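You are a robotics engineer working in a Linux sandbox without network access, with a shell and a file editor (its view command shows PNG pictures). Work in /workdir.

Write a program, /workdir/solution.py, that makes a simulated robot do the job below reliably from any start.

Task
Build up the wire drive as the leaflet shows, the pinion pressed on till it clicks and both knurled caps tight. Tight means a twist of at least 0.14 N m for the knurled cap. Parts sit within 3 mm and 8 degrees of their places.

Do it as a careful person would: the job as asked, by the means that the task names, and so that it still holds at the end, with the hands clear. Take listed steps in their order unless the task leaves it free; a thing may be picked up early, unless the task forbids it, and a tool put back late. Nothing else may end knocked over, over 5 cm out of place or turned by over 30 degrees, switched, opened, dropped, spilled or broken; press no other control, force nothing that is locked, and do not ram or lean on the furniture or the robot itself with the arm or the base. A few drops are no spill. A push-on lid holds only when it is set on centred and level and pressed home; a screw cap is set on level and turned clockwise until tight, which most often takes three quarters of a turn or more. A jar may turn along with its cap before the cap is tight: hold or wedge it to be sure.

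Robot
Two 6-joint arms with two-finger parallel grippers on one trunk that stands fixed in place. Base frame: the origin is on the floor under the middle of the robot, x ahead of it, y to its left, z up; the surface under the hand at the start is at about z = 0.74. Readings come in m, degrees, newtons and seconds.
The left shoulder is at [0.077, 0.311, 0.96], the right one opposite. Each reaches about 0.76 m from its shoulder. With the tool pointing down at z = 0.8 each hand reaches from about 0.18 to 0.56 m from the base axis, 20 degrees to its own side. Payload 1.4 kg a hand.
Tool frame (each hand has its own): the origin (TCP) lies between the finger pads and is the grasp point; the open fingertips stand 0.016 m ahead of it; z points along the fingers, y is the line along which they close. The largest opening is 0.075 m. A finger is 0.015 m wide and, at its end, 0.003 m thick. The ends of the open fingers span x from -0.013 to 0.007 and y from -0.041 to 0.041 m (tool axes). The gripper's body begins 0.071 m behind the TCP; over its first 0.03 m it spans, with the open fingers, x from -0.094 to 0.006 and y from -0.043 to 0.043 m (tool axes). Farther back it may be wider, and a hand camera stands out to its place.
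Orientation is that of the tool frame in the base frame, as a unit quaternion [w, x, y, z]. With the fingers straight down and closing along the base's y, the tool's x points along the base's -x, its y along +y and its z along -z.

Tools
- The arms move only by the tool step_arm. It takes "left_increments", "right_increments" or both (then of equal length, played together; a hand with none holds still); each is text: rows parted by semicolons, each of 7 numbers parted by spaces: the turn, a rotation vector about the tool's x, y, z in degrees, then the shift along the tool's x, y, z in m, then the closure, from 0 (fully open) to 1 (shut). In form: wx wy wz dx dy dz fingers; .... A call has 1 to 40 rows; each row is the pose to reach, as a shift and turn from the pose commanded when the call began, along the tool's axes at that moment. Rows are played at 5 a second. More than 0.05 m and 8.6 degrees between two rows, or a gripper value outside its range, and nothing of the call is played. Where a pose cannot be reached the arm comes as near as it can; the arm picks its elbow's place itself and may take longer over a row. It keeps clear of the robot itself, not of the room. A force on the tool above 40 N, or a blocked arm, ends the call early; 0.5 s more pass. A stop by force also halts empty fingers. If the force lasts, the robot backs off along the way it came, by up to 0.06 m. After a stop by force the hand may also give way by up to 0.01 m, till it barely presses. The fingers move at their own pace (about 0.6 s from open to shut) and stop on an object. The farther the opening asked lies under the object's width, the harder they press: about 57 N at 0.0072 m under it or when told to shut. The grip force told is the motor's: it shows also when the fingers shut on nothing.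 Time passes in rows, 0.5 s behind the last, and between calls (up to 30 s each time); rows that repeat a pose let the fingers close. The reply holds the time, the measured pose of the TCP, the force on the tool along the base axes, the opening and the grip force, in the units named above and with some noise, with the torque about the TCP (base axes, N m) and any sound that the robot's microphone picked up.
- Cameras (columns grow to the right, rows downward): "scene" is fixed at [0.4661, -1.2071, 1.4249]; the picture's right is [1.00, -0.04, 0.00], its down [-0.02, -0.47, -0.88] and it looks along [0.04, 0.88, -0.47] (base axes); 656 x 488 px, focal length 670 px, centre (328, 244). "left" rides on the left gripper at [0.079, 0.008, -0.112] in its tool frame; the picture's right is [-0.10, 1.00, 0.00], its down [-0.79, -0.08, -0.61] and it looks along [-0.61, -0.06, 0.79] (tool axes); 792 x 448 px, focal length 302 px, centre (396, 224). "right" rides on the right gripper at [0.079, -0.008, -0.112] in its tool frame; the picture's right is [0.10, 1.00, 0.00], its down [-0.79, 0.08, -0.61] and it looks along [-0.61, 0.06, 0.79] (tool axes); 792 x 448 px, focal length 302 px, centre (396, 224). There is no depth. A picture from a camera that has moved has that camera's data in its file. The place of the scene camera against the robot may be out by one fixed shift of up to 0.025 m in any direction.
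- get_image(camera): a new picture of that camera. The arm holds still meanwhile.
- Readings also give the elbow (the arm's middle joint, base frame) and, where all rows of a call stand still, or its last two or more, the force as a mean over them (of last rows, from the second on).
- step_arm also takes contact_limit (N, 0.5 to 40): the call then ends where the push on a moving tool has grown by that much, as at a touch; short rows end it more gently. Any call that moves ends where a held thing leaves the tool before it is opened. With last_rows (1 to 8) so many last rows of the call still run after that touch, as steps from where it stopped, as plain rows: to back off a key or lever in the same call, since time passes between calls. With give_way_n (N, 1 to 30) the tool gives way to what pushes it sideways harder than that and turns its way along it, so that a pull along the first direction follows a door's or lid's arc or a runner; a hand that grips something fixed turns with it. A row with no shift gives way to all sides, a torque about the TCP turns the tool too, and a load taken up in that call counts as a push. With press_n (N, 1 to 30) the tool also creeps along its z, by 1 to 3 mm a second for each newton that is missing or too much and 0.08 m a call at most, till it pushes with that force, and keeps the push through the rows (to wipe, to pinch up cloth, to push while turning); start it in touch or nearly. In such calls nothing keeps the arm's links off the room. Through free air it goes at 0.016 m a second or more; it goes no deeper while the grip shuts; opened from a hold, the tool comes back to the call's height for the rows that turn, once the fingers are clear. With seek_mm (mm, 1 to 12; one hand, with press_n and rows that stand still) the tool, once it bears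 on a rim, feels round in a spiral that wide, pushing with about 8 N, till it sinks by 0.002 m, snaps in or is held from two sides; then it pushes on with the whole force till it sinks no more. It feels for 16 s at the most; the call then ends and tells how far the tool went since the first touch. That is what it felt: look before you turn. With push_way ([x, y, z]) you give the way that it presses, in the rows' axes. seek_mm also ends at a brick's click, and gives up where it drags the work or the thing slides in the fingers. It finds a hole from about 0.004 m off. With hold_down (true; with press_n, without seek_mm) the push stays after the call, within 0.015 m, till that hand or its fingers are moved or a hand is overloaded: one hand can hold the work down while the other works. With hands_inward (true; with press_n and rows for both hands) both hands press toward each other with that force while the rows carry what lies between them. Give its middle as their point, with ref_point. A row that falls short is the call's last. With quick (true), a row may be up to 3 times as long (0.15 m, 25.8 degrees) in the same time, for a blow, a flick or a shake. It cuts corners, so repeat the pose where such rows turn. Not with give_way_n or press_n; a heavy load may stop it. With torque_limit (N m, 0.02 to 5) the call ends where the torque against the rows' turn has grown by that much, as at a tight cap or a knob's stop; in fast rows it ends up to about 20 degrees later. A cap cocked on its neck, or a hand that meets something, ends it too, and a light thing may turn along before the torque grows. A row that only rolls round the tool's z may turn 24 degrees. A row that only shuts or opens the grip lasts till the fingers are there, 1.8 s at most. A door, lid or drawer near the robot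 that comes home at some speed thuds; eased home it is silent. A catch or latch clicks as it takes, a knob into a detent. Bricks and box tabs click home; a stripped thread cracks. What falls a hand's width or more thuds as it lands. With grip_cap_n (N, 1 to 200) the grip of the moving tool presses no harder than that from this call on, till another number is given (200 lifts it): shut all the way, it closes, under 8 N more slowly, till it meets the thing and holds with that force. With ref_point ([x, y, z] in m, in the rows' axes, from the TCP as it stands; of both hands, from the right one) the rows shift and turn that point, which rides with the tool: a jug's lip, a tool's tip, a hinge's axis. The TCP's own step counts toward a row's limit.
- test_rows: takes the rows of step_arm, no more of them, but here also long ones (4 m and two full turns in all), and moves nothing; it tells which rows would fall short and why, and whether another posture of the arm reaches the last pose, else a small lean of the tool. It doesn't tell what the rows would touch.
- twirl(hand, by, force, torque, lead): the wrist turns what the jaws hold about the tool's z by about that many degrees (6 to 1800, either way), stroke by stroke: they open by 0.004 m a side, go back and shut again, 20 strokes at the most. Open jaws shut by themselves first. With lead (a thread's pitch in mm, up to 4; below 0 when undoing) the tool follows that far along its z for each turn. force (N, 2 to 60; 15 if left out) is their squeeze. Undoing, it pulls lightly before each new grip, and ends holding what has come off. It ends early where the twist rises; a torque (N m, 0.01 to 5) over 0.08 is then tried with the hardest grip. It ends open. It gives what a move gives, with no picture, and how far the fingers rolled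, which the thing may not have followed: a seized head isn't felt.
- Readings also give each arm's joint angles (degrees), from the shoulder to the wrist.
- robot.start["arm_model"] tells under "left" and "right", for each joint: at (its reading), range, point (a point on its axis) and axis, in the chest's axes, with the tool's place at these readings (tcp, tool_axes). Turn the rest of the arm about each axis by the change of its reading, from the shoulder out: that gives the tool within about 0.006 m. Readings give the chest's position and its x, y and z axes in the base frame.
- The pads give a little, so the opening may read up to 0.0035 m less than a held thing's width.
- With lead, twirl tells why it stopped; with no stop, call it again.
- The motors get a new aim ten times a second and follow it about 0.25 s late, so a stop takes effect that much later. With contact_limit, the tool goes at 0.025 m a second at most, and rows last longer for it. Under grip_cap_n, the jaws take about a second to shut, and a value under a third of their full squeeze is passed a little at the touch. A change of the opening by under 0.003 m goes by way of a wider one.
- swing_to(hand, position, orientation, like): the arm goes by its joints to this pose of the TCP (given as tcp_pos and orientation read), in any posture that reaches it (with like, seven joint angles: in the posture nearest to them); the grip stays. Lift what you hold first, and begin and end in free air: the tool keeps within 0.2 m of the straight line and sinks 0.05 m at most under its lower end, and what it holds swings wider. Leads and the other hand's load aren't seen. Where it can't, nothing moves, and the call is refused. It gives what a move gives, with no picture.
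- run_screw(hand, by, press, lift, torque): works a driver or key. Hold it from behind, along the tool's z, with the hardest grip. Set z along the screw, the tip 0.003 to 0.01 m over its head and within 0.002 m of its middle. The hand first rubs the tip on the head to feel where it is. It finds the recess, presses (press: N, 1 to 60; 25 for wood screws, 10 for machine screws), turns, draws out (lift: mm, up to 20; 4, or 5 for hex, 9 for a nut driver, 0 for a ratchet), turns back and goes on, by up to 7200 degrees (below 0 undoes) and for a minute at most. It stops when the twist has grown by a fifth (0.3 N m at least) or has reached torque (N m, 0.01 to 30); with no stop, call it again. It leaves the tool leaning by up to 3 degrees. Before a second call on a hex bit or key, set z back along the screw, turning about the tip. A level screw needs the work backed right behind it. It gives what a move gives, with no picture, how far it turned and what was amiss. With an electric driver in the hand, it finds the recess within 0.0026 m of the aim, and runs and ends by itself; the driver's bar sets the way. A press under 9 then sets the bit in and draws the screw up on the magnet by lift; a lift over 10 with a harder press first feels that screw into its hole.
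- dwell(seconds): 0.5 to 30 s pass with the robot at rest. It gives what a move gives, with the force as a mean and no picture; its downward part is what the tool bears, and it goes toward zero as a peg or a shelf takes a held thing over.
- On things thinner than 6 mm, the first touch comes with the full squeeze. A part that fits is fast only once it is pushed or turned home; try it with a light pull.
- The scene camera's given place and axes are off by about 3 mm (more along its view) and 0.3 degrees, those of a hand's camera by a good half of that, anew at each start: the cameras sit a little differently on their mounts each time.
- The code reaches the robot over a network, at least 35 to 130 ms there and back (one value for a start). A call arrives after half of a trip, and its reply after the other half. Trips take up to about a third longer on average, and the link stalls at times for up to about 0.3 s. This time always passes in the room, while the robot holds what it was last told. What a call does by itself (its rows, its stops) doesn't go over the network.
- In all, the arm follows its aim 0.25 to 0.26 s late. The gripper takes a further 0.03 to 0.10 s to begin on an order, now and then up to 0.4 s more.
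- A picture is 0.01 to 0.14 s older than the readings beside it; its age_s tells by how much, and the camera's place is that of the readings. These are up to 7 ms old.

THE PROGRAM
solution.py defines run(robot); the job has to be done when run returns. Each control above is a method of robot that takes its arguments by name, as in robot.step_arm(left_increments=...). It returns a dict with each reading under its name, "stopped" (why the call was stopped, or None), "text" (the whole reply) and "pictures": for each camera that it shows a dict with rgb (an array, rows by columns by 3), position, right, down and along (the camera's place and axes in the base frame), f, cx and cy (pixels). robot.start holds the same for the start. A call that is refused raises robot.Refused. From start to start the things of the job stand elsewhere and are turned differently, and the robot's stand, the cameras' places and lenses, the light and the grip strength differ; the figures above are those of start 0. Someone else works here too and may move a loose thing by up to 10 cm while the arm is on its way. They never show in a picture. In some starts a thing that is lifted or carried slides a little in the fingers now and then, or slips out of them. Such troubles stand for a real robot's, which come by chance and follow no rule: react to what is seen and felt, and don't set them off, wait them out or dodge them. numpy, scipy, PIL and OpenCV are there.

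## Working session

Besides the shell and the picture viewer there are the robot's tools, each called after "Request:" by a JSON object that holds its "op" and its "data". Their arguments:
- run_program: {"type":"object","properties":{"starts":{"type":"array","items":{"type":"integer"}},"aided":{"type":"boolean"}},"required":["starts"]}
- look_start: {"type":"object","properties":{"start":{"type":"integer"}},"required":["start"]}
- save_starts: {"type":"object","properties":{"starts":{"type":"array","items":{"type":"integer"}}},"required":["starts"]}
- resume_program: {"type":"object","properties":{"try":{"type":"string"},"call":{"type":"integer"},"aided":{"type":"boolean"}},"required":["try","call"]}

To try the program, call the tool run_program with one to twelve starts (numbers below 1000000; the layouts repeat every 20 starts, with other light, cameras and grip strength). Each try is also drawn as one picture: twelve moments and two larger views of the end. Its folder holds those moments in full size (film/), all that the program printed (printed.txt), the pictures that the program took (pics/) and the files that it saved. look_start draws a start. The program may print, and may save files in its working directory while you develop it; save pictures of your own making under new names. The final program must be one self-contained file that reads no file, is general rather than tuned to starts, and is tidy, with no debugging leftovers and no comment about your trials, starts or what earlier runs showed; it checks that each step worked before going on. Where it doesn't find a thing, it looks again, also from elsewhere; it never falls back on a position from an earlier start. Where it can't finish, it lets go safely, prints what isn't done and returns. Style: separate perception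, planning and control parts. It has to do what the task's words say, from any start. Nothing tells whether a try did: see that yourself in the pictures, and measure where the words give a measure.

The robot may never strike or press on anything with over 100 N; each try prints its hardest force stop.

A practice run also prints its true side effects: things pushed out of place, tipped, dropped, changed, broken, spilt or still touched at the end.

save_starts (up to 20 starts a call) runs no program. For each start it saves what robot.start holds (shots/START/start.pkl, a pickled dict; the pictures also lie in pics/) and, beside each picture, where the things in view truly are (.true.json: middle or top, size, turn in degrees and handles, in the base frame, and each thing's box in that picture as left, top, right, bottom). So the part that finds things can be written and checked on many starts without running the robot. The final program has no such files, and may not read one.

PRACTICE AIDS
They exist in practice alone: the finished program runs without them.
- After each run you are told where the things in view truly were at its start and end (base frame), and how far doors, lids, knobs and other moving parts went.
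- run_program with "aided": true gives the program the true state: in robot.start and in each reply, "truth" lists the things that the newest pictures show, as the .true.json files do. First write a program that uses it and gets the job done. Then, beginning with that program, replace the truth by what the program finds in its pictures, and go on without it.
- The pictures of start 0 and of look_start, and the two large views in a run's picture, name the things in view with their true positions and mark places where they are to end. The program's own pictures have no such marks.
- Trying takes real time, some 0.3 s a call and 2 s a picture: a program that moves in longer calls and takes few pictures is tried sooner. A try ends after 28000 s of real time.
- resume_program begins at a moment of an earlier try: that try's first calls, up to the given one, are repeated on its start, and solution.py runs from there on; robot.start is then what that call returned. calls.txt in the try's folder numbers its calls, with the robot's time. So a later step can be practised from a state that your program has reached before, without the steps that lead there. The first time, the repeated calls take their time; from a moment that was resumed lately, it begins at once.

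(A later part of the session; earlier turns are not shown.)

```bash
cd /workdir && cat src/a_geometry.py src/b_shape.py src/c_models.py
```

```text
import contextlib
import copy
import functools
import itertools

import cv2
import numpy as np
from scipy import fft
from scipy.spatial import ConvexHull
from scipy.spatial.transform import Rotation

MM = 1e-3
UP = np.array([0.0, 0.0, 1.0])


# ----------------------------------------------------------------------------
# Geometry. Poses are 4 x 4 matrices; lengths are in m, and angles in degrees
# except within rotation vectors.
# ----------------------------------------------------------------------------

def unit(v):
    v = np.asarray(v, float)
    return v / np.maximum(np.linalg.norm(v, axis=-1, keepdims=True), 1e-12)


def wrap(angle):
    return (angle + 180.0) % 360.0 - 180.0


def turn(vector):
    return cv2.Rodrigues(np.asarray(vector, float))[0]


def turn_vector(matrix):
    return cv2.Rodrigues(np.ascontiguousarray(matrix[:3, :3]))[0].ravel()


def turn_z(angle):
    return turn(UP * np.radians(angle))


def pose(position=(0.0, 0.0, 0.0), rotation=None):
    result = np.eye(4)
    result[:3, 3] = position
    if rotation is not None:
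        result[:3, :3] = rotation
    return result


def level_pose(position, yaw=0.0):
    return pose(position, turn_z(yaw))


def inverse(frame):
    return pose(-frame[:3, :3].T @ frame[:3, 3], frame[:3, :3].T)


def apply(frame, points):
    return np.asarray(points, float) @ frame[:3, :3].T + frame[:3, 3]


def shifted(frame, offset):
    return pose(frame[:3, 3] + offset, frame[:3, :3])


def raised(frame, height):
    return shifted(frame, UP * height)


def turned_about(frame, point, rotation):
    return pose(point + rotation @ (frame[:3, 3] - point), rotation @ frame[:3, :3])


def nudged(frame, step):
    """The frame after a small shift and turn along its own axes."""
    return frame @ pose(step[:3], turn(step[3:]))


def step_between(first, second):
    relative = inverse(first) @ second
    return np.r_[relative[:3, 3], turn_vector(relative)]


def distance_between(first, second):
    """How far two poses lie apart: a length and an angle."""
    step = step_between(first, second)
    return np.linalg.norm(step[:3]), np.degrees(np.linalg.norm(step[3:]))


def blend(first, second, share):
    return nudged(first, share * step_between(first, second))


def yaw_of(frame):
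    return np.degrees(np.arctan2(frame[1, 0] - frame[0, 1], frame[0, 0] + frame[1, 1]))


def lean_of(frame):
    return np.degrees(np.arccos(np.clip(frame[2, 2], -1.0, 1.0)))


def slid_to(frame, other):
    """The frame, slid and turned on the level to where the other is."""
    return pose(np.r_[other[:2, 3], frame[2, 3]], turn_z(yaw_of(other @ inverse(frame))) @ frame[:3, :3])


def spread(shift_mm, turn_deg):
    """Covariance of a pose along its own axes."""
    return np.diag(np.r_[np.ones(3) * shift_mm * MM, np.radians(np.ones(3) * turn_deg)] ** 2)


def carrier(relative):
    """Turns a small step of one frame into that of a frame fixed to it at `relative`."""
    back = relative[:3, :3].T
    x, y, z = relative[:3, 3]
    lever = np.array([[0, z, -y], [-z, 0, x], [y, -x, 0]])
    return np.block([[back, back @ lever], [np.zeros((3, 3)), back]])


def carried(covariance, relative):
    return carrier(relative) @ covariance @ carrier(relative).T


def resting_doubt(frame, reach):
    """Covariance of the pose of a thing that may have slid and turned by so many mm and degrees."""
    return carried(spread((reach, reach, 1), (0.4, 0.4, reach)), pose(rotation=frame[:3, :3]))


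# ----------------------------------------------------------------------------
# Shapes: convex solids, for hiding and collisions, and the edges they show.
# Their figures are given in mm.
# ----------------------------------------------------------------------------

class Shape:
    """An edge sample is a point on the axis of a rounded edge. It shows while the cosine
    between its outward direction and the direction to the eye lies within its range.
    A soft one, such as a glint, shows so many times less exactly."""

    SPACING = 1.6
    OUTLINE, CREASE, NOOK, PAINT = (-0.72, 0.72), (-0.72, 1.1), (0.72, 1.1), (0.1, 1.1)

    def __init__(self):
        self.solids, self.rows = [], []

    def solid(self, corners):
        corners = np.asarray(corners, float) * MM
        hull = ConvexHull(corners)
        middle = (corners.min(0) + corners.max(0)) / 2
        self.solids.append((np.unique(np.round(hull.equations, 7), axis=0), middle,
                            np.linalg.norm(corners - middle, axis=1).max(), corners))
        return self

    @staticmethod
    def creases(hull):
        """Each edge of a hull: its two corners, its outward direction and the sine of half its bend."""
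        normals = {}
        for face, plane in zip(hull.simplices, hull.equations):
            for pair in itertools.combinations(sorted(face), 2):
                normals.setdefault(pair, []).append(plane[:3])
        edges = [(i, j, a + b, np.linalg.norm(a - b) / 2) for (i, j), (a, b) in sorted(normals.items())]
        return [edge for edge in edges if edge[3] > 0.15]

    def samples(self, points, tangents, outward, radius, shows, softness=1.0):
        count = len(points)
        full = [np.broadcast_to(a, (count, 3)) for a in (np.asarray(points) * MM, unit(tangents), unit(outward))]
        rest = np.tile([radius * MM, *shows, len(self.solids) - 1, softness], (count, 1))
        self.rows.append(np.hstack(full + [rest]))

    def line(self, start, end, outward, shows, radius=0.0, softness=1.0):
        start, end = np.asarray(start, float), np.asarray(end, float)
        count = max(1, round(np.linalg.norm(end - start) / self.SPACING))
        shares = (np.arange(count)[:, None] + 0.5) / count
        self.samples(start + shares * (end - start), end - start, outward, radius, shows, softness)
        return self

    @staticmethod
    def spokes(axis, count):
        first = unit(np.cross(axis, [1, 0, 0] if abs(axis[0]) < 0.9 else [0, 1, 0]))
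        angles = np.arange(count)[:, None] * 2 * np.pi / count
        return np.cos(angles) * first + np.sin(angles) * np.cross(axis, first)

    def ring(self, middle, radius, shows, outward=0.0, axis=UP, rounding=0.0, upward=1.0):
        spokes = self.spokes(axis, max(16, 4 * round(2 * np.pi * radius / self.SPACING / 4)))
        self.samples(middle + spokes * radius, np.cross(axis, spokes),
                     outward * spokes + upward * axis, rounding, shows)
        return self

    def mark(self, radius, top=None, bottom=None):
        """Circles about the axis, such as a bore's, on the faces at these heights."""
        for height, upward in ((top, 1), (bottom, -1)):
            if height is not None:
                self.ring((0, 0, height), radius, self.PAINT, upward=upward)
        return self

    def rod(self, start, end, radius, rounding=0.0, foot=OUTLINE, head=OUTLINE, sides=True):
        start, end = np.asarray(start, float), np.asarray(end, float)
        axis = unit(end - start)
        spokes = self.spokes(axis, 12) * radius
        self.solid(np.vstack([start + spokes, end + spokes]))
        for spoke in self.spokes(axis, 4) if sides else ():
            self.line(start + axis * rounding, end - axis * rounding, spoke, (-0.7071, 0.7071), radius)
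        if head:
            self.ring(end - axis * rounding, radius - rounding, head, 1.0, axis, rounding)
        if foot == self.NOOK:
            self.ring(start, radius, foot, 1.0, axis)
        elif foot:
            self.ring(start + axis * rounding, radius - rounding, foot, 1.0, axis, rounding, -1.0)
        return self

    def pin(self, x, y, radius, low, high, rounding=0.0, **ends):
        return self.rod((x, y, low), (x, y, high), radius, rounding, **ends)

    def block(self, corners, rounding=0.0, creases=False, bare=lambda middle: False):
        """The convex hull of the corners, grown by the rounding. `bare` leaves edges out."""
        corners = np.asarray(corners, float)
        self.solid(corners + rounding * np.sign(corners - corners.mean(0)))
        for i, j, outward, sine in self.creases(ConvexHull(corners)):
            if not bare((corners[i] + corners[j]) / 2):
                self.line(corners[i], corners[j], outward, (-sine, 1.1 if creases else sine), rounding)
        return self

    def prism(self, outline, low, high, **options):
        return self.block([(x, y, z) for z in (low, high) for x, y in outline], **options)

    def box(self, x, y, z, rounding=0.0, **options):
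        core = [(low + rounding, high - rounding) for low, high in (x, y, z)]
        return self.block(list(itertools.product(*core)), rounding, **options)

    def mass(self, x, y, z):
        """A box whose edges are not looked for."""
        return self.solid(list(itertools.product(x, y, z)))

    def slot(self, x, y, z):
        corners = np.array([(x[0], y[0], z), (x[1], y[0], z), (x[1], y[1], z), (x[0], y[1], z)])
        for a, b in zip(corners, np.roll(corners, -1, 0)):
            self.line(a, b, UP, self.PAINT)
        return self

    def join(self, other, offset=(0.0, 0.0, 0.0), softening=0.0):
        """Takes in another shape, shifted by so many m, and its edges that much softer."""
        self.rows += [rows + np.r_[offset, np.zeros(9), len(self.solids), softening] for rows in other.rows]
        for *_, corners in other.solids:
            self.solid((corners + offset) / MM)
        return self

    @staticmethod
    def skin(corners, spacing):
        """Points spread over the faces of a hull."""
        points = []
        for a, b, c in corners[ConvexHull(corners).simplices]:
            count = 1 + int(np.linalg.norm([b - a, c - a, c - b], axis=1).max() / spacing)
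            u, v = np.triu_indices(count + 1)
            points.append(a + (np.outer(v - u, b - a) + np.outer(u, c - a)) / count)
        points = np.vstack(points)
        return np.vstack([corners, points[np.unique(np.round(points / spacing), axis=0, return_index=True)[1]]])

    def done(self, spacing=4):
        self.cloud = np.vstack([self.skin(solid[3], spacing * MM) for solid in self.solids])
        rows = np.vstack(self.rows) if self.rows else np.zeros((0, 14))
        self.points, self.tangents, self.outward = rows[:, 0:3], rows[:, 3:6], rows[:, 6:9]
        self.radius, self.least, self.most, self.owner, self.softness = rows[:, 9:].T
        self.corners = np.vstack([solid[3] for solid in self.solids])
        self.middle = (self.corners.min(0) + self.corners.max(0)) / 2
        self.size = np.linalg.norm(self.corners - self.middle, axis=1).max()
        return self

    def edges(self, eye):
        """The point, the tangent and the softness of each sample that the eye sees."""
        sight = eye - self.points
        sight -= self.tangents * np.sum(sight * self.tangents, axis=1, keepdims=True)
        reach = np.linalg.norm(sight, axis=1, keepdims=True) + 1e-9
        sight /= reach
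        facing = np.sum(sight * self.outward, axis=1)
        side = np.cross(self.tangents, sight)
        side *= np.where(np.sum(side * self.outward, axis=1) < 0, -1.0, 1.0)[:, None]
        radius = self.radius[:, None]
        points = self.points + radius * unit(side + sight * radius / reach)
        seen = (facing > self.least) & (facing <= self.most)
        seen[seen] = ~self.hides(eye, points[seen], owner=self.owner[seen])
        return points[seen], self.tangents[seen], self.softness[seen]

    def hides(self, eye, points, margin=-0.3 * MM, owner=None):
        """Which points lie behind this shape, grown by the margin."""
        hidden = np.zeros(len(points), bool)
        rays = points - eye
        lengths = np.linalg.norm(rays, axis=1)
        for index, (planes, middle, size, _) in enumerate(self.solids):
            along = rays @ (middle - eye) / lengths
            near = np.sum((middle - eye) ** 2) - along ** 2 < (size + abs(margin)) ** 2
            near = np.flatnonzero(near & ~hidden if owner is None else near & ~hidden & (owner != index))
            if len(near):
                rate = rays[near] @ planes[:, :3].T
                rate[np.abs(rate) < 1e-12] = 1e-12
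                meets = (margin - planes[:, :3] @ eye - planes[:, 3]) / rate
                enters = np.where(rate < 0, meets, 0.0).max(1)
                leaves = np.where(rate > 0, meets, np.inf).min(1)
                hidden[near] = (enters < leaves) & (enters < 1 - 0.5 * MM / lengths[near])
        return hidden

    def gap(self, points):
        """Roughly the least distance of the points from this shape; below 0 if one lies within."""
        return min((points @ planes[:, :3].T + planes[:, 3]).max(1).min() for planes, *_ in self.solids)

    def meets(self, here, other, there):
        """Whether this shape and another overlap by more than a millimetre."""
        if np.linalg.norm(apply(here, self.middle) - apply(there, other.middle)) > self.size + other.size:
            return False
        return other.gap(apply(inverse(there) @ here, self.cloud)) < -1 * MM


# ----------------------------------------------------------------------------
# Models of the housing, the hand and the parts. The housing's origin lies on
# its plate between the two studs, x to the back and y to the inlet; a part's
# origin lies under its bore or body, with the axes that it has when fitted.
# ----------------------------------------------------------------------------

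PLATE_HEIGHT = 68 * MM
HOLDER_HEIGHT = 17.5 * MM
BENCH = -PLATE_HEIGHT
FULL_OPENING = 75 * MM
HOVER = 13 * MM
THREAD_LENGTH, THREAD_PITCH = 5 * MM, 1.25 * MM


def housing_shape():
    front, back, half, thickness, corner = -37.6, 72.7, 107.7, 10.0, 7
    outline = [(x, side * y) for side in (1, -1) for x, y in
               ((front, half - 4), (front + 4, half), (back - 4, half), (back, half - 4))]
    shape = Shape().solid([(x, y, z) for x, y in outline for z in (0, -thickness)])
    for start, end, outward in (((front, corner - half), (front, half - corner), (-1, 0)),
                                ((back, corner - half), (back, half - corner), (1, 0)),
                                ((front + corner, -half), (back - corner, -half), (0, -1)),
                                ((front + corner, half), (back - corner, half), (0, 1))):
        shape.line((*start, -0.3), (*end, -0.3), (*outward, 1), Shape.OUTLINE, 0.3)
        shape.line((*start, -thickness), (*end, -thickness), (*outward, -1), Shape.OUTLINE, 0.3)
    shape.slot((15.4, 22.2), (-7.2, 7.2), 0).slot((15.5, 22.1), (84.8, 99.2), 0)
    shape.pin(-14, 0, 3.9, 0, 14.9, 2.8, foot=Shape.NOOK)
    for side in (1, -1):
        shape.pin(0, side * 32, 4.9, 0, 23.9, 2.8, foot=Shape.NOOK).pin(0, side * 32, 4, 23.9, 29.7, 2.8, foot=None)
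        shape.pin(-10, side * 68, 8, 0, 15, foot=Shape.NOOK, head=None)
        shape.pin(-10, side * 68, 4, 15, 35.6, 2.8, foot=Shape.NOOK)
        shape.pin(52, side * 13, 3.9, 0, 30.6, 2.8, foot=Shape.NOOK)
        shape.mass((front, back), (side * 102, side * 108), (-68, -thickness))
        shape.mass((front, back), (side * 108, side * 128), (-68, -60))
    shape.rod((18.8, -57, 16.7), (18.8, -123.7, 16.7), 2.5, 0.3).mass((8, 30), (-102, -82), (0, 26))
    return shape.mass((-38, 45), (-28, 28), (-62, -thickness)).mass((45, 125), (-27, 27), (-68, -12)).done(20)


def finger_shape(side):
    """One finger, its inner face at y = 0. A section: z, back and front x, inner y, thickness there."""
    sections = ((15.5, -6.6, 5.3, 0, 3, 3), (-12.4, -29.6, 6.3, 0.6, 5, 7.1),
                (-36, -51, 7, 2.2, 8, 16.2), (-57, -75, 7, 2.2, 22, 27))
    rings = [np.array([(back, side * inner, z), (front, side * inner, z),
                       (back, side * thin, z), (front, side * thick, z)])
             for z, back, front, inner, thin, thick in sections]
    shape = Shape()
    for low, high in zip(rings, rings[1:]):
        shape.solid(np.vstack([low, high]))
        if high[0, 2] > -40:
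            shape.line(low[3], high[3], (1, side, 0.3), Shape.OUTLINE)
        if high[0, 2] > -20:
            shape.line(low[0], high[0], (-1, -side, 0.5), Shape.OUTLINE)
            shape.line(low[0], low[1], (0, -side, 1), Shape.OUTLINE).line(low[1], low[3], (1, 0, 1), Shape.OUTLINE)
    return shape.mass((-94, 7), (0, side * 27), (-57, -68)).done(3.5)


HOUSING = housing_shape()
FINGERS = {side: finger_shape(side) for side in (1, -1)}
PALM = Shape().mass((-94, 7), (-55, 55), (-100, -61)).done(7)
CAMERA = [(x, y, z) for x, z in ((96, -98), (61, -124), (76, -144), (111, -117)) for y in (-26, 26)]
WRIST = Shape().pin(-44, 0, 36, -205, -100, head=None, foot=None, sides=False).solid(CAMERA).mass(
    (-10, 80), (-18, 18), (-140, -118)).done(8)
HOLDER = Shape().mass((-17, 17), (-31, 31), (-17.5, 0)).done(20)


def fingers_at(tool, opening):
    return [(shape, tool @ pose((0, side * opening / 2, 0))) for side, shape in FINGERS.items()]


def hand_cloud(opening):
    fingers = [apply(frame, shape.cloud) for shape, frame in fingers_at(np.eye(4), opening)]
    return np.vstack(fingers + [PALM.cloud, WRIST.cloud])


def finger_pair(opening):
    """The outlines of both fingers as one shape, in the tool's frame."""
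    shape = Shape().mass((-94, 7), (-55, 55), (-100, -57))
    for side, finger in FINGERS.items():
        shape.rows += [rows + np.r_[0, side * opening / 2, np.zeros(10), 1, 0] for rows in finger.rows]
    return shape.done(50)


def pressure_arm_shape(side):
    def joined(middle):
        return abs(middle[1] - side * 26) < 0.5 or abs(middle[1]) < 6 or middle[0] < -16

    def on_seam(middle):
        return abs(middle[2] - 21) < 0.1

    x, y = -17.6, side * 19.4
    shape = Shape().pin(0, 0, 8.2, 0, 33, 0.3).mark(4.5, top=33, bottom=0)
    shape.pin(x, y, 6.7, 0, 9.2, head=None).pin(x, y, 15, 9.2, 20.7, 0.3)
    shape.pin(x, y, 7.4, 20.7, 33, foot=Shape.NOOK, head=None).ring((x, y, 33), 3.7, Shape.PAINT)
    shape.prism([(a, side * b) for a, b in ((6.3, 5), (1.6, 26), (-19.3, 26), (-18.7, 12.6), (-6.5, 5.2))],
                22.2, 33, creases=True, bare=joined)
    shape.prism([(a, side * b) for a, b in ((1.6, 26), (-19.3, 26), (-12, 49.8), (-0.4, 49.8))],
                22.2, 33, creases=True, bare=lambda middle: abs(middle[1] - side * 26) < 0.5)
    shape.box((-12, -0.4), sorted((side * 45.7, side * 66.5)), (0, 21), creases=True, bare=on_seam)
    prong = ((66.5, 21), (66.5, 33), (61, 33), (59.1, 30.2), (59.1, 21))
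    return shape.block([(a, side * b, z) for a in (-12, -0.4) for b, z in prong], creases=True, bare=on_seam).done()


def guide_shape(half):
    body = Shape().box((-6, 6), (-half, half), (0, 24.6), 1.0)
    for side in (1, -1):
        body.line((side * 5.2, 1 - half, 23.8), (side * 5.2, half - 1, 23.8), (side, 0, 1), Shape.NOOK, softness=3)
        body.line((-5, side * (half - 0.8), 23.8), (5, side * (half - 0.8), 23.8), (0, side, 1), Shape.NOOK, softness=3)
        body.ring((0, side * (half + 0.1), 14.5), 1.1, (0.4, 1.1), axis=np.array([0, side, 0]))
    return body.box((-3, 3), (-6.8, 6.8), (-6.9, 0), bare=lambda middle: middle[2] > -1).done()


def toothed_shape(radius, height):
    disc = Shape().pin(0, 0, radius, 0, height, head=None, foot=None)
    return disc.ring((0, 0, height), radius - 0.1, Shape.OUTLINE, 1).ring((0, 0, 0), radius - 0.1, Shape.OUTLINE, 1, upward=-1)


class Hold:
    """A way to grip a part (mm): the point between the pads, the hand's yaws in the part's frame,
    the width gripped, how much wider the jaws may open, and how the hand may roll about the part's x."""

    def __init__(self, middle, yaws, width, play=16, cost=0.0, rolls=(0,)):
        self.middle, self.yaws, self.cost, self.rolls = np.array(middle) * MM, yaws, cost, rolls
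        self.width, self.play = width * MM, play * MM


class Kind:
    """A kind of part. `spots` tells what shows at some points on and around it, `spare_holds` how
    else to grip it once it has fallen, `entry` how far over its seat it meets its pin or slot, `rest`
    how high it stands in its holder, and `swing` which way it turns on its pin to clear the feed roll."""

    def __init__(self, name, shape, spots, holds, spare_holds, entry, is_round=False, is_reversible=False,
                 rest=0.0, swing=0):
        self.name, self.shape, self.holds, self.spare_holds = name, shape, holds, spare_holds
        self.spots = {stuff: np.array(points) * MM for stuff, points in spots.items()}
        self.is_round, self.is_reversible = is_round, is_reversible
        self.entry, self.rest, self.swing = entry * MM, rest, swing
        self.height = shape.corners[:, 2].max()
        self.yaws = [0] if is_round else range(-90, 90, 6) if rest else range(0, 360, 6)

    def spun_like(self, frame, other):
        """A round part's pose, turned about its own axis as the other pose is."""
        return frame @ level_pose((0, 0, 0), self.is_round * yaw_of(inverse(frame) @ other))

    def rolled(self, frame, angle):
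        """The pose turned about the x axis through the part's middle."""
        return turned_about(frame, apply(frame, self.shape.middle), turn(frame[:3, 0] * np.radians(angle)))

    def right_way_up(self, frame):
        return self.rolled(frame, 180) if self.is_reversible and frame[2, 2] < 0 else frame

    def resting_on(self, frame, height):
        return raised(frame, height - apply(frame, self.shape.corners)[:, 2].min())

    def is_laid_out(self, frame):
        """Whether the part stands upright on the bench or in its holder."""
        return lean_of(frame) < 0.1 and abs(frame[2, 3] - BENCH - self.rest) < 0.5 * MM

    def settled(self, frame):
        """A measured pose, made exact if the part seems to stand upright on a level or to touch one."""
        if lean_of(frame) < 5:
            middle = apply(frame, self.shape.middle)
            frame = turned_about(frame, middle, turn(np.cross(frame[:3, 2], UP)))
            if abs(frame[2, 3] - BENCH - self.rest) < 3 * MM:
                return level_pose((*frame[:2, 3], BENCH + self.rest), yaw_of(frame))
        touching = (self.resting_on(frame, height) for height in (BENCH, 0.0))
        return next((other for other in touching if -2.5 * MM < (other - frame)[2, 3] < 5 * MM), frame)


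def circle(radius, z, count=8):
    return [(x, y, z) for x, y, _ in Shape.spokes(UP, count) * radius]


def pressure_arm(name, side):
    steel = [(0, 7, 33), (-6, 12, 33), (-4, 20, 33), (-12, 26, 33), (-4, 30, 33), (-10, 35, 33), (-6, 46, 33),
             (-6, 63, 33), (-27, 19, 21), (-24, 27, 21), (-24, 11, 21), (0, -6, 33)]
    around = [(15, 0), (0, -15), (-16, -8), (-40, 19), (-34, 36), (-20, 50), (-6, 74), (8, 56), (9, 35), (12, 18)]
    spots = {"steel": [(x, side * y, z) for x, y, z in steel], "bench": [(x, side * y, 0) for x, y in around]}
    holds = [Hold((-3.5, side * 21.6, 29.5), [0, 180], 59.7, 3.5, 6),
             Hold((-11, side * 19.4, 29.5), [side * -78, side * 102], 27.5),
             Hold((-8.5, side * 9.4, 29.5), [side * 45, side * -135], 41.8, 12, 5)]
    any_yaw = range(0, 360, 15)
    spare_holds = [Hold((-17.6, side * 19.4, 15), any_yaw, 30, 8), Hold((-12.6, side * 13.9, 15), holds[2].yaws, 49.4),
                   Hold((0, 0, 8), any_yaw, 16.4, 8, 8), Hold((0, 0, 26), any_yaw, 16.4, 8, 8),
                   Hold((-6.2, side * 56.1, 10), [0, 180], 20.8, 8, 10), Hold((-6.2, side * 56.1, 14), [90, -90], 11.6, 8, 10)]
    return Kind(name, pressure_arm_shape(side), spots, holds, spare_holds, 31, swing=-side)


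def guide(name, half, stuff):
    spots = {stuff: [(x, y, z) for x in (-3, 3) for y in (-7, 0, 7) for z in (8, 22)],
             "wood": [(x, y, 0) for x, y in ((-11, -11), (-11, 11), (11, -11), (11, 11), (0, -17), (0, 17))]}
    holds = [Hold((0, 0, 18), [0, 180], 2 * half), Hold((2.5, 0, 20.5), [0], 2 * half, cost=2),
             Hold((0, 0, 18), [90, -90], 12, cost=6)]
    spare_holds = [Hold((x, 0, z), [0, 180], 2 * half, cost=18 - z) for x in (-3.5, 3.5) for z in (8, 18)]
    spare_holds += [Hold((0, y, z), [90, -90], 12, cost=18 - z) for y in (-4, 4) for z in (8, 18)]
    return Kind(name, guide_shape(half), spots, holds, spare_holds, 7, rest=HOLDER_HEIGHT)


PINION = Kind("pinion", toothed_shape(14.65, 8.5).pin(0, 0, 9, 8.5, 19.7, foot=None, head=None)
              .mark(8, top=20.85).mark(4.1, bottom=0).done(),
              {"steel": circle(4, 21, 4) + circle(11, 8.5), "bench": circle(21, 0)},
              [Hold((0, 0, 17.5), [0], 18)], [Hold((0, 0, z), [0], 29.3, 12) for z in (2, 4.5)], 14, True)
GEAR = Kind("drive gear", toothed_shape(21.93, 8.9).pin(0, 0, 9.15, 8.9, 22, 1.2, foot=Shape.NOOK)
            .mark(5.05, top=22, bottom=0).done(), {"cream": circle(16, 9, 12), "bench": circle(28, 0)},
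            [Hold((0, 0, 17.5), [0], 18)], [Hold((0, 0, 4.5), [0], 43.9, 12)], 29.5, True)
ROLL = Kind("feed roll", Shape().pin(0, 0, 18.55, -0.3, 12, 1.5).mark(12.8, top=12, bottom=-0.3)
            .mark(15.9, top=12, bottom=-0.3).mark(9.3, top=11.4, bottom=0.3).done(),
            {"orange": circle(14.5, 12, 12), "bench": circle(25, 0)},
            [Hold((0, 0, 8.5), [0], 37, 14)], [], 13, True, is_reversible=True)
CAP = Kind("knurled cap", Shape().pin(0, 0, 13, -0.1, 15.7, 0.2, head=Shape.CREASE, foot=Shape.CREASE)
           .mark(4.1, bottom=0).done(),
           {"black": circle(9, 15, 6) + circle(9, 4, 6), "bench": circle(19, 0)},
           [Hold((0, 0, 11), [0], 26)], [Hold((0, 0, z), [0], 26) for z in (4.5, 7.8)], 7, True)
BLUE_GUIDE, BRASS_GUIDE = guide("blue wire guide", 9.9, "blue"), guide("brass wire guide", 10.9, "brass")
INLET_ARM, OUTLET_ARM = pressure_arm("inlet pressure arm", 1), pressure_arm("outlet pressure arm", -1)
TENSIONER = Kind("tensioner", Shape().pin(0, 0, 8, 0, 21.3, 0.3, head=Shape.CREASE, foot=Shape.CREASE).mark(4.2, top=21.3, bottom=0)
                 .rod((8, 0, 10.7), (64.2, 0, 10.7), 2.9, foot=None, head=None)
                 .rod((64.2, 0, 10.7), (96.4, 0, 10.7), 10.75, 2.5).done(),
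                 {"red": [(x, y, 13) for x in (84, 92) for y in (-5, 5)],
                  "shiny": [(x, 0, 11) for x in (-4, 4, 16, 28, 40, 52)],
                  "bench": [(x, y, 0) for x, y in ((-15, 0), (20, -11), (20, 11), (45, -11), (45, 11), (105, 0))]},
                 [Hold((34, 0, 11), [0, 180], 6), Hold((0, 0, 14), range(-60, 61, 10), 16, cost=8)],
                 [Hold((x, 0, 10.7), [0, 180], 6, 12, rolls=range(-60, 61, 10)) for x in (34, 50)], 21, is_reversible=True)

# The leaflet's steps: a kind of part, and where its origin sits on the housing (mm).
STEPS = [(PINION, (-14, 0, 0)), (GEAR, (0, 32, 0)), (GEAR, (0, -32, 0)), (ROLL, (0, 32, 9)), (ROLL, (0, -32, 9)),
         (BLUE_GUIDE, (18.8, 92, 0)), (BRASS_GUIDE, (18.8, 0, 0)), (CAP, (0, 32, 22.6)), (CAP, (0, -32, 22.6)),
         (INLET_ARM, (52, 13, 0)), (OUTLET_ARM, (52, -13, 0)), (TENSIONER, (-10, 68, 15)), (TENSIONER, (-10, -68, 15))]
```

```bash
cd /workdir && cat src/d_fit.py src/e_find.py src/e_stray.py
```

```text
# ----------------------------------------------------------------------------
# Perception: fitting a shape's edges to pictures
# ----------------------------------------------------------------------------

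FAINT_EDGE, STRONG_EDGE = 2.0, 9.0
WIDEST_SEARCH = 60


class View:
    """A picture with its camera's pose, and the shapes that may hide things in it:
    each given with its pose and a margin."""

    RIM = 2 * WIDEST_SEARCH

    def __init__(self, picture, camera, screens=()):
        self.rgb = np.asarray(picture["rgb"])
        self.image = cv2.GaussianBlur(self.rgb.astype(np.float32), (0, 0), 0.6)
        self.focal = picture["f"]
        self.centre = np.array([picture["cx"], picture["cy"]]) - 0.5
        self.camera, self.screens, self.edge_maps = camera, list(screens), {}

    def behind(self, shape, frame):
        """The same view with one more screen."""
        view = copy.copy(self)
        view.screens = self.screens + [(shape, frame, 1.2 * MM)]
        return view

    def project(self, points):
        local = apply(inverse(self.camera), points)
        return self.centre + self.focal * local[..., :2] / np.maximum(local[..., 2:], 1e-3)

    def shows(self, points, border=4):
        """Which points lie within the picture and behind none of its screens."""
        pixels = self.project(points)
        seen = np.all((pixels > border) & (pixels < np.array(self.rgb.shape[1::-1]) - 1 - border), axis=1)
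        seen &= apply(inverse(self.camera), points)[:, 2] > 0.02
        for shape, frame, margin in self.screens:
            back = inverse(frame)
            seen[seen] = ~shape.hides(apply(back, self.camera[:3, 3]), apply(back, points[seen]), margin)
        return seen

    def shows_well(self, shape, frame):
        points = apply(frame, shape.cloud)
        return np.linalg.norm(points[0] - self.camera[:3, 3]) < 0.36 and self.shows(points, 20).mean() > 0.9

    def colours(self, pixels):
        grid = np.asarray(pixels, np.float32)
        return cv2.remap(self.image, grid[..., 0], grid[..., 1], cv2.INTER_LINEAR, borderMode=cv2.BORDER_REPLICATE)

    def sample(self, layer, points):
        """What a layer of the picture's size holds at these points; 0 outside it."""
        pixels = np.round(self.project(points)).astype(int)
        inside = np.all((pixels >= 0) & (pixels < layer.shape[::-1]), axis=-1)
        return layer[pixels[..., 1] * inside, pixels[..., 0] * inside] * inside

    def edge_map(self, sector, slack):
        """How strong an edge lies within `slack` pixels, across one of eight directions; with a rim."""
        if not self.edge_maps:
            right, down = (cv2.Sobel(self.image, cv2.CV_32F, *order, scale=0.125) for order in ((1, 0), (0, 1)))
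            xx, xy, yy = (cv2.transform(a * b, np.ones((1, 3))) for a, b in ((right, right), (right, down), (down, down)))
            angles = np.arange(8) * np.pi / 8
            slopes = [np.sqrt(np.abs(c * c * xx + 2 * c * s * xy + s * s * yy))
                      for c, s in zip(np.cos(angles).tolist(), np.sin(angles).tolist())]
            for k, crossing in enumerate(slopes):
                edge = np.clip((crossing - 1.5 * slopes[k - 4] - 1.0) / STRONG_EDGE, 0, 1)
                self.edge_maps[k, 0] = np.pad(edge, self.RIM)
        if (sector, slack) not in self.edge_maps:
            self.edge_maps[sector, slack] = cv2.dilate(self.edge_maps[sector, 0], np.ones((2 * slack + 1,) * 2, np.uint8))
        return self.edge_maps[sector, slack]


class EdgeProbe:
    """The visible edge samples of a shape in one view, and the picture's edges across each."""

    STEP = 0.5

    def __init__(self, view, shape, frame):
        self.view = view
        samples = shape.edges(apply(inverse(frame), view.camera[:3, 3]))
        seen = view.shows(apply(frame, samples[0]))
        self.points, self.tangents, self.softness = (column[seen] for column in samples)
        self.place(frame)

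    def place(self, frame):
        self.pixels = self.view.project(apply(frame, self.points))
        along = self.view.project(apply(frame, self.points + self.tangents * 0.2 * MM)) - self.pixels
        self.weight = np.minimum(1.0, np.linalg.norm(along, axis=1) * Shape.SPACING / 0.2 / 2.5)
        self.along = unit(along)
        self.normal = self.along @ np.array([[0.0, 1.0], [-1.0, 0.0]])

    def search(self, reach):
        """Notes each sample's colour steps, with their strength, within so many pixels."""
        across = np.arange(-reach - 1, reach + 1.01, self.STEP)
        line = self.pixels[:, None] + across[None, :, None] * self.normal[:, None]
        colours = sum(self.view.colours(line + k * self.along[:, None]) for k in (-1, 0, 1)) / 3
        slope = np.linalg.norm(colours[:, 2:] - colours[:, :-2], axis=2) / (2 * self.STEP)
        before, here, after = slope[:, :-2], slope[:, 1:-1], slope[:, 2:]
        peak = (here >= before) & (here > after) & (here > FAINT_EDGE)
        bend = np.minimum(before - 2 * here + after, -1e-6)
        self.offsets = across[2:-2] + self.STEP * np.clip(0.5 * (before - after) / bend, -1, 1)
        rival = cv2.dilate(here, np.ones((1, 13), np.uint8))
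        self.strength = peak * np.minimum(1.0, here / STRONG_EDGE) * here / np.maximum(rival, 1e-6)

    def match(self, frame, blur):
        """Each sample's miss, in pixels, to its likeliest edge, and that edge's weight."""
        moved = np.sum((self.view.project(apply(frame, self.points)) - self.pixels) * self.normal, axis=1)
        misses = self.offsets - moved[:, None]
        weights = self.strength / (1 + (misses / (blur * self.softness[:, None])) ** 2) ** 2
        rows, best = np.arange(len(misses)), weights.argmax(1)
        return misses[rows, best], weights[rows, best] * self.weight

    def jacobian(self, frame):
        relative = inverse(self.view.camera) @ frame
        local = apply(relative, self.points)
        pull = np.c_[self.normal, -np.sum(self.normal * local[:, :2], axis=1) / local[:, 2]]
        pull = (pull * self.view.focal / local[:, 2:]) @ relative[:3, :3]
        return np.c_[pull, np.cross(self.points, pull)]

    def moved(self, frame, shift, covariance):
        """The likeliest pose that shifts the samples so in the picture."""
        jacobian = self.jacobian(frame)
        return nudged(frame, np.linalg.solve(jacobian.T @ jacobian / len(jacobian) + 0.05 * np.linalg.inv(covariance),
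                                             jacobian.T @ (self.normal @ shift) / len(jacobian)))

    def best_shifts(self, reach, count, slack=1):
        """The shifts in the picture, within so many pixels, that lay the samples best on edges."""
        sectors = np.round(np.arctan2(self.normal[:, 1], self.normal[:, 0]) * 8 / np.pi).astype(int) % 8
        maps, side = [self.view.edge_map(sector, slack) for sector in range(8)], 2 * reach + 1
        corners = np.round(self.pixels).astype(int) + View.RIM - reach
        corners = np.clip(corners, 0, np.array(maps[0].shape[::-1]) - side)
        score = np.zeros((side, side), np.float32)
        for (x, y), sector, weight in zip(corners.tolist(), sectors, self.weight.tolist()):
            score += weight * maps[sector][y:y + side, x:x + side]
        score = cv2.GaussianBlur(score, (0, 0), 1.0) / self.weight.sum()
        rows, columns = np.nonzero(score >= cv2.dilate(score, np.ones((7, 7), np.uint8)))
        order = np.argsort(-score[rows, columns])[:count]
        return [(score[rows[i], columns[i]], np.array([columns[i], rows[i]]) - reach) for i in order]


class Fit:
    """A fitted pose with its covariance, the share of the visible edges that the pictures
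    bear out, and how many samples were visible."""

    def __init__(self, frame, covariance, score=0.0, count=0.0):
        self.frame, self.covariance, self.score, self.count = frame, covariance, score, count

    def beats(self, other, margin):
        """Whether it is borne out clearly better than the other fit."""
        return self.score > other.score + margin + 4 / max(self.count, 1)


def fit_shape(views, shape, prior, covariance, first=None, blurs=(3.0, 1.5, 0.8)):
    """The pose that lays the shape's edges on those of the views, within the prior's covariance."""
    stiffness = np.linalg.inv(covariance)
    frame = prior if first is None else first
    probed = None
    for blur in blurs:
        if probed is None or np.any(np.array(distance_between(probed, frame)) > (1.5 * MM, 1.5)):
            probed, probes = frame, [EdgeProbe(view, shape, frame) for view in views]
            probes = [probe for probe in probes if len(probe.points) > 3]
            if not probes:
                return Fit(prior, covariance)
        for probe in probes:
            probe.place(frame)
            probe.search(round(2 * blur + 3))
        for _ in range(4):
            information, pull = stiffness.copy(), stiffness @ step_between(frame, prior)
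            for probe in probes:
                misses, weights = probe.match(frame, blur)
                jacobian, weights = probe.jacobian(frame), weights / probe.softness ** 2
                information += (jacobian.T * weights) @ jacobian
                pull += (jacobian.T * weights) @ misses
            frame = nudged(frame, np.linalg.solve(information, pull))
    count = sum(probe.weight.sum() for probe in probes)
    score = sum(probe.match(frame, 1.5)[1].sum() for probe in probes) / count
    return Fit(frame, np.linalg.inv(information), score, count)


def spread_out(probe, prior, covariance):
    """Poses that cover the covariance once each may be shifted in the picture, with how many
    pixels such a shift may take, and how many the edges may still be off then."""
    root = np.linalg.cholesky(covariance)
    moves = probe.jacobian(prior) @ root
    shifts = np.linalg.lstsq(probe.normal, moves, rcond=0.05)[0]
    _, warps, ways = np.linalg.svd((moves - probe.normal @ shifts) / np.sqrt(len(moves)), full_matrices=False)
    slack = int(np.clip(round(warps[0]), 1, 3))
    counts = np.minimum(np.round(1.2 * warps[:3] / slack), 2)
    levels = [np.arange(-count, count + 1) * 1.7 / (count + 0.3) for count in counts]
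    poses = [nudged(prior, root @ (np.array(mix) @ ways[:3])) for mix in itertools.product(*levels)
             if np.linalg.norm(mix) < 2.3]
    return poses, int(np.clip(2.5 * np.linalg.norm(shifts, 2), 4, WIDEST_SEARCH)), slack


def search_shape(view, shape, priors, covariance, keep=3):
    """Like fit_shape, for priors that may be many pixels off: tries the best few matches."""
    trials = []
    for prior in priors:
        probe = EdgeProbe(view, shape, prior)
        if len(probe.points) > 8:
            poses, reach, slack = spread_out(probe, prior, covariance)
            for start in poses:
                probe.place(start)
                trials += [(score, prior, probe.moved(start, shift, covariance), slack, probe.weight.sum())
                           for score, shift in probe.best_shifts(reach, keep, slack)]
    best = Fit(priors[0], covariance)
    trials.sort(key=lambda trial: -trial[0])
    for score, prior, first, slack, count in trials[:keep]:
        if score < 0.75 * trials[0][0]:
            break
        fit = fit_shape([view], shape, prior, covariance, first, (slack + 2.0, 2.5, 1.5, 0.8))
        if fit.count > 0.5 * count and fit.score > best.score:
            best = fit
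    return best


# ----------------------------------------------------------------------------
# Perception: finding the housing, and finding parts on the bench by their colours
# ----------------------------------------------------------------------------

SEARCH_MIDDLE = (0.52, -0.04, 0.74 + PLATE_HEIGHT)
WORK_AREA = np.array([(-0.30, -0.56), (0.32, 0.60)])

# Each stuff's brightness, red over green and green over blue, as logarithms
# against those of the bench, and how much they vary.
STUFFS = {
    "bench": ((-0.1, 0.0, 0.0), (0.35, 0.045, 0.045)),
    "steel": ((0.28, 0.15, 0.14), (0.28, 0.05, 0.045)),
    "cream": ((0.44, 0.20, 0.25), (0.22, 0.05, 0.05)),
    "black": ((-0.65, 0.17, 0.16), (0.28, 0.07, 0.07)),
    "orange": ((0.14, 0.60, 0.48), (0.28, 0.17, 0.2)),
    "red": ((0.0, 1.0, 0.19), (0.4, 0.3, 0.09)),
    "brass": ((-0.05, 0.38, 0.85), (0.4, 0.1, 0.17)),
    "wood": ((0.0, 0.41, 0.44), (0.28, 0.055, 0.07)),
    "blue": ((0.0, -0.27, -0.38), (0.35, 0.12, 0.11)),
}
GROUNDS = ("bench", "wood")


def grid(area, step, height):
    xs, ys = (np.arange(low, high, step) for low, high in np.transpose(area))
    return np.c_[np.stack(np.meshgrid(xs, ys), axis=-1).reshape(-1, 2), np.full(len(xs) * len(ys), height)]


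def find_housing(view):
    priors = [level_pose((x, y, 0)) for x in (-0.08, 0, 0.08) for y in (-0.08, 0, 0.08)]
    return search_shape(view, HOUSING, priors, spread((25, 25, 10), (3, 3, 7)), 8)


class Palette:
    """How likely each pixel of a view shows each stuff."""

    def __init__(self, view):
        self.view = view
        logs = np.log(view.image + 8) @ np.float32([[1 / 3, 1, 0], [1 / 3, -1, 1], [1 / 3, 0, -1]])
        ground = grid(WORK_AREA, 0.01, BENCH)
        columns, rows = view.project(ground[view.shows(ground)]).astype(int).T
        samples = logs[rows, columns] if len(rows) > 30 else logs.reshape(-1, 3)
        blueness = -samples[:, 1] - samples[:, 2]
        logs -= np.median(samples[blueness > np.percentile(blueness, 80) - 0.12], axis=0)
        benchlike = np.exp(-0.5 * np.sum((logs / np.float32((0.45, 0.04, 0.04))) ** 2, axis=2))
        light, cover = (cv2.blur(cv2.blur(layer, (45, 45)), (45, 45)) for layer in (logs[..., 0] * benchlike, benchlike))
        logs[..., 0] -= light / (cover + 0.05)
        likes = {stuff: np.exp(-0.5 * np.sum(((logs - np.float32(mean)) / np.float32(deviation)) ** 2, axis=2))
                 for stuff, (mean, deviation) in STUFFS.items()}
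        total = sum(likes.values()) + 0.004
        self.shares = {stuff: like / total for stuff, like in likes.items()}
        self.shares["shiny"] = np.maximum(self.shares["steel"], 0.6 * (1 - self.shares["bench"] - self.shares["red"]))

    def share(self, stuff, points):
        return self.view.sample(self.shares[stuff], points)

    def likeness(self, kind, origins, rotation):
        """How well the colours bear out a part of this kind at each origin, from 0 to 1."""
        score = np.ones(len(origins))
        for stuff, spots in kind.spots.items():
            hopeful = score > 0.3
            points = origins[hopeful, None] + spots @ rotation.T
            share = self.share(stuff, points)
            if stuff in GROUNDS:
                share = 0.17 + 0.83 * np.maximum(share, self.share(stuff, points + UP * kind.height))
            score[hopeful] *= 0.1 + 0.9 * share.mean(1)
        return score

    def guesses(self, kind, area, count):
        """The likeliest places within an area, each as a list of upright poses that differ in yaw."""
        stuff, spots = next(iter(kind.spots.items()))
        anchors = grid(area, 2.5 * MM, BENCH + kind.rest + spots[0, 2])
        anchors = anchors[self.share(stuff, anchors) > 0.4]
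        anchors = anchors[self.view.shows(anchors) & (np.linalg.norm(anchors - self.view.camera[:3, 3], axis=1) < 0.52)]
        trials = []
        for yaw in kind.yaws:
            origins = anchors - turn_z(yaw) @ spots[0]
            middles = origins + turn_z(yaw) @ kind.shape.middle
            trials.append(np.c_[self.likeness(kind, origins, turn_z(yaw)), np.full(len(origins), yaw), origins, middles])
        trials, places = np.vstack(trials), []
        trials = trials[trials[:, 0] > 0.3]
        trials = trials[np.argsort(-trials[:, 0])]
        while len(places) < count and len(trials):
            near = np.linalg.norm(trials[:, 5:] - trials[0, 5:], axis=1) < 20 * MM
            rivals, trials, poses = trials[near], trials[~near], []
            while len(poses) < 5 and len(rivals):
                poses.append(level_pose(rivals[0, 2:5], rivals[0, 1]))
                rivals = rivals[(np.abs(wrap(rivals[:, 1] - rivals[0, 1])) > 10) & (rivals[:, 0] > 0.8 * rivals[0, 0])]
            places.append(poses)
        return places


class Part:
    """A part, with how well the best picture bore it out and from how far that was taken."""

    def __init__(self, kind, frame, score=1.0, distance=0.0):
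        self.kind, self.frame, self.score, self.distance = kind, frame, score, distance

    @property
    def middle(self):
        return apply(self.frame, self.kind.shape.middle)

    @property
    def is_stray(self):
        return not self.kind.is_laid_out(self.frame)

    @property
    def rise(self):
        """How far to lift it before it is carried off."""
        return HOVER + self.kind.entry * (self.middle[2] > BENCH + 22 * MM)

    def is_like(self, other):
        angle = distance_between(self.kind.spun_like(self.frame, other.frame), other.frame)[1]
        return self.kind is other.kind and np.linalg.norm(self.middle - other.middle) < 12 * MM and angle < 20

    def meets(self, other):
        return self.kind.shape.meets(self.frame, other.kind.shape, other.frame)


def sight_part(palette, kind, guesses):
    """The part that a picture may show near one of these poses; its score joins its colours' and its edges'."""
    view, guess = palette.view, guesses[0]
    if kind.rest:
        view = view.behind(HOLDER, guess)
    fit = search_shape(view, kind.shape, guesses, resting_doubt(guess, 3), 2)
    score = fit.score * palette.likeness(kind, fit.frame[None, :3, 3], fit.frame[:3, :3])[0]
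    return Part(kind, slid_to(guess, fit.frame), score, distance_between(view.camera, guess)[0])


# ----------------------------------------------------------------------------
# Perception: finding a stray part, which may lie anywhere and in any pose
# ----------------------------------------------------------------------------

PLATE_AREA = np.array([(-0.045, -0.115), (0.08, 0.115)])


def axes_along(way):
    """A rotation whose z axis points this way."""
    first = Shape.spokes(way, 1)[0]
    return np.transpose([first, np.cross(way, first), way])


def fill(canvas, pixels, value=1.0):
    cv2.fillConvexPoly(canvas, cv2.convexHull(np.int32(np.clip(pixels, -4000, 4000) * 16)), value, shift=4)


class Templates:
    """A kind's silhouette and edges as seen from all round, as spectra to correlate with a picture.
    An edge is a complex number with twice its angle."""

    SIDE, RADIUS = 96, 21

    def __init__(self, kind):
        self.shape, self.cell = kind.shape, kind.shape.size / self.RADIUS
        if kind.is_round:
            polar, azimuth = np.linspace(0, np.pi, 17), 0.0
        else:
            polar, azimuth = np.arccos(np.linspace(-1, 1, 260)), np.arange(260) * np.pi * (3 - np.sqrt(5))
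        ways = np.c_[np.sin(polar) * np.cos(azimuth), np.sin(polar) * np.sin(azimuth), np.cos(polar)]
        self.axes = np.array([axes_along(way) for way in ways])
        self.spectra = fft.rfft2(fft.ifftshift(np.float32([self.drawn(axes) for axes in self.axes]), (2, 3))).conj()

    def drawn(self, axes):
        def flat(points):
            return (points - self.shape.middle) @ axes[:, :2] / self.cell + self.SIDE / 2

        body, edges = np.zeros((self.SIDE, self.SIDE)), np.zeros((self.SIDE, self.SIDE), complex)
        for *_, corners in self.shape.solids:
            fill(body, flat(corners))
        rim = cv2.dilate(body, np.ones((7, 7))) - body
        points, tangents, _ = self.shape.edges(self.shape.middle - 0.3 * axes[:, 2])
        along = tangents @ axes[:, :2] @ (1, 1j)
        for share in np.linspace(-0.4, 0.4, 5):
            columns, rows = np.round(flat(points + share * Shape.SPACING * MM * tangents)).astype(int).T
            np.add.at(edges, (rows, columns), 0.3 * along * np.exp(1j * np.angle(along)) / np.abs(along).sum())
        layers = body / body.sum() - rim / rim.sum(), edges.real, edges.imag
        return [cv2.GaussianBlur(layer, (0, 0), 0.7) for layer in layers]

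    def matches(self, view, evidence, anchor):
        """Yields the poses around a point that suit the picture best, each after its score; none that
        stand on end. The picture is redrawn as if the level of that point were seen from afar."""
        ray = unit(anchor - view.camera[:3, 3])
        cells = np.moveaxis(np.mgrid[:2 * self.SIDE, :2 * self.SIDE][::-1], 0, -1) / 2 - 0.25 - self.SIDE / 2
        inner = slice(self.RADIUS + 3, self.SIDE - self.RADIUS - 2)
        for spin in range(0, 360, 10):
            axes = axes_along(ray) @ turn_z(spin)
            steps = self.cell * (axes[:, :2].T - np.outer(axes[2, :2], ray) / ray[2])
            pixels = np.float32(view.project(anchor + cells @ steps))
            colours = view.colours(pixels)
            likeness, novelty = cv2.split(cv2.remap(evidence, pixels, None, cv2.INTER_LINEAR))
            right, down = (cv2.Sobel(colours, cv2.CV_32F, *order, scale=0.125) for order in ((1, 0), (0, 1)))
            edges = -np.einsum("yxc,yxc->yx", *[right + 1j * down] * 2)
            edges /= np.abs(edges) + (2 * FAINT_EDGE) ** 2
            layers = [cv2.resize(layer * novelty, None, fx=0.5, fy=0.5, interpolation=cv2.INTER_AREA)
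                      for layer in (likeness, edges.real, edges.imag)]
            low = np.flatnonzero(np.max(self.axes @ axes[2] @ (self.shape.middle - self.shape.corners).T, 1) < 30 * MM)
            scores = fft.irfft2(np.einsum("tlyx,lyx->tyx", self.spectra[low], fft.rfft2(layers)))[:, inner, inner]
            for best in np.argsort(-scores.max((1, 2)))[:5]:
                row, column = np.unravel_index(scores[best].argmax(), scores[best].shape)
                middle = anchor + (np.array([column, row]) + inner.start - self.SIDE / 2) @ steps
                yield scores[best].max(), pose(middle, axes @ self.axes[low[best]].T) @ pose(-self.shape.middle)


class StrayFinder:
    """Looks for a part of one kind in a view whose screens are all known things. Its evidence tells
    for each pixel how well the colour suits the part, and how likely something unknown shows there."""

    def __init__(self, view, kind):
        self.view, self.kind, self.shape = view, kind, kind.shape
        shares, slab = Palette(view).shares, HOUSING.solids[0]
        novelty, plate = np.ones(view.rgb.shape[:2], np.float32), np.zeros(view.rgb.shape[:2], np.float32)
        solids = [(apply(frame, solid[3]), solid is slab) for shape, frame, _ in view.screens for solid in shape.solids]
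        for corners, is_slab in sorted(solids, key=lambda solid: solid[0][:, 2].max()):
            fill(novelty, view.project(corners), 1.0 if is_slab else 0.25)
        fill(plate, view.project(slab[3]))
        self.stuff = shares[next(iter(kind.spots))]
        likeness = np.maximum(self.stuff, 0.55 * (1 - shares["bench"] - shares["black"] * plate))
        self.evidence = np.dstack([likeness, novelty])

    def anchors(self, suspect):
        """Suspect points over the bench and the plate where the kind's colour shows, the clearest first."""
        points = np.vstack([grid(WORK_AREA, 3 * MM, BENCH + 11 * MM), grid(PLATE_AREA, 3 * MM, 11 * MM)])
        points = points[suspect(points) & (np.linalg.norm(points - self.view.camera[:3, 3], axis=1) < 0.45)]
        novel = np.float32(self.stuff * (self.evidence[..., 1] > 0.5))
        strength = self.view.sample(cv2.GaussianBlur(novel, (0, 0), 3) - 0.7 * cv2.blur(novel, (91, 91)), points)
        points = points[np.argsort(-strength)[:np.sum(strength > 0.2)]]
        points = points[self.view.shows(points)]
        while len(points):
            yield points[0]
            points = points[np.linalg.norm(points - points[0], axis=1) > self.shape.size]

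    def grounded(self, frame, ground):
        """The pose slid along the line of sight till the part rests at this height."""
        ray = apply(frame, self.shape.middle) - self.view.camera[:3, 3]
        return shifted(frame, ray * (ground - apply(frame, self.shape.corners)[:, 2].min()) / ray[2])

    def merit(self, fit):
        """How much of the picture a fit explains, by its edges and its colours; below 0 if it is poor."""
        body = np.zeros(self.stuff.shape, np.float32)
        for *_, corners in self.shape.solids:
            fill(body, self.view.project(apply(fit.frame, corners)))
        likeness = np.sum(body * self.evidence.prod(2)) / (np.sum(body * self.evidence[..., 1]) + 1)
        return fit.count * (fit.score * min(1.0, likeness / 0.4) - 0.45)

    def refined(self, frame, shift=4, angle=8):
        return search_shape(self.view, self.shape, [frame], carried(spread(shift, angle), pose(-self.shape.middle)), 2)

    def distinct(self, frames, count):
        parts = []
        for frame in frames:
            part = Part(self.kind, self.kind.right_way_up(frame))
            if len(parts) < count and not any(part.is_like(other) for other in parts):
                parts.append(part)
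        return parts

    def find(self, suspect):
        """The few likeliest parts near suspect points, the best first."""
        templates, trials = templates_of(self.kind), []
        for anchor in itertools.islice(self.anchors(suspect), 16 if self.kind.is_round else 5):
            trials += [(score, self.grounded(frame, BENCH if anchor[2] < 0 else 0.0))
                       for score, frame in templates.matches(self.view, self.evidence, anchor)]
        trials.sort(key=lambda trial: -trial[0])
        fits = [self.refined(part.frame) for part in self.distinct([frame for _, frame in trials], 20)]
        if fits and self.kind is TENSIONER:
            best = max(fits, key=self.merit).frame
            fits += [self.refined(self.kind.rolled(best, angle), 2, 4) for angle in range(12, 180, 12)]
        merits = [self.merit(fit) for fit in fits]
        return self.distinct([fits[i].frame for i in np.argsort(merits)[::-1] if merits[i] > 8], 3)


templates_of = functools.lru_cache(None)(Templates)


def joint_fit(finders, frame):
    """The pose near this one that several views agree on, and its merit. One view tells distance poorly."""
    middle = finders[0].shape.middle
    for doubt in ((4, 8), (1.5, 3)):
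        fits = [finder.refined(frame, *doubt) for finder in finders]
        merits = [finder.merit(fit) for finder, fit in zip(finders, fits)]
        information, pull = np.linalg.inv(spread(20, 20)), np.zeros(6)
        for finder, fit, merit in zip(finders, fits, merits):
            ray = np.r_[middle - apply(inverse(fit.frame), finder.view.camera[:3, 3]), 0, 0, 0]
            weight = np.linalg.inv(fit.covariance + carried(spread(0.7, 1.5), pose(-middle)) + 0.001 * np.outer(ray, ray))
            information += (merit > 0) * weight
            pull += (merit > 0) * weight @ step_between(frame, fit.frame)
        frame = nudged(frame, np.linalg.solve(information, pull))
    return frame, sum(merits)
```

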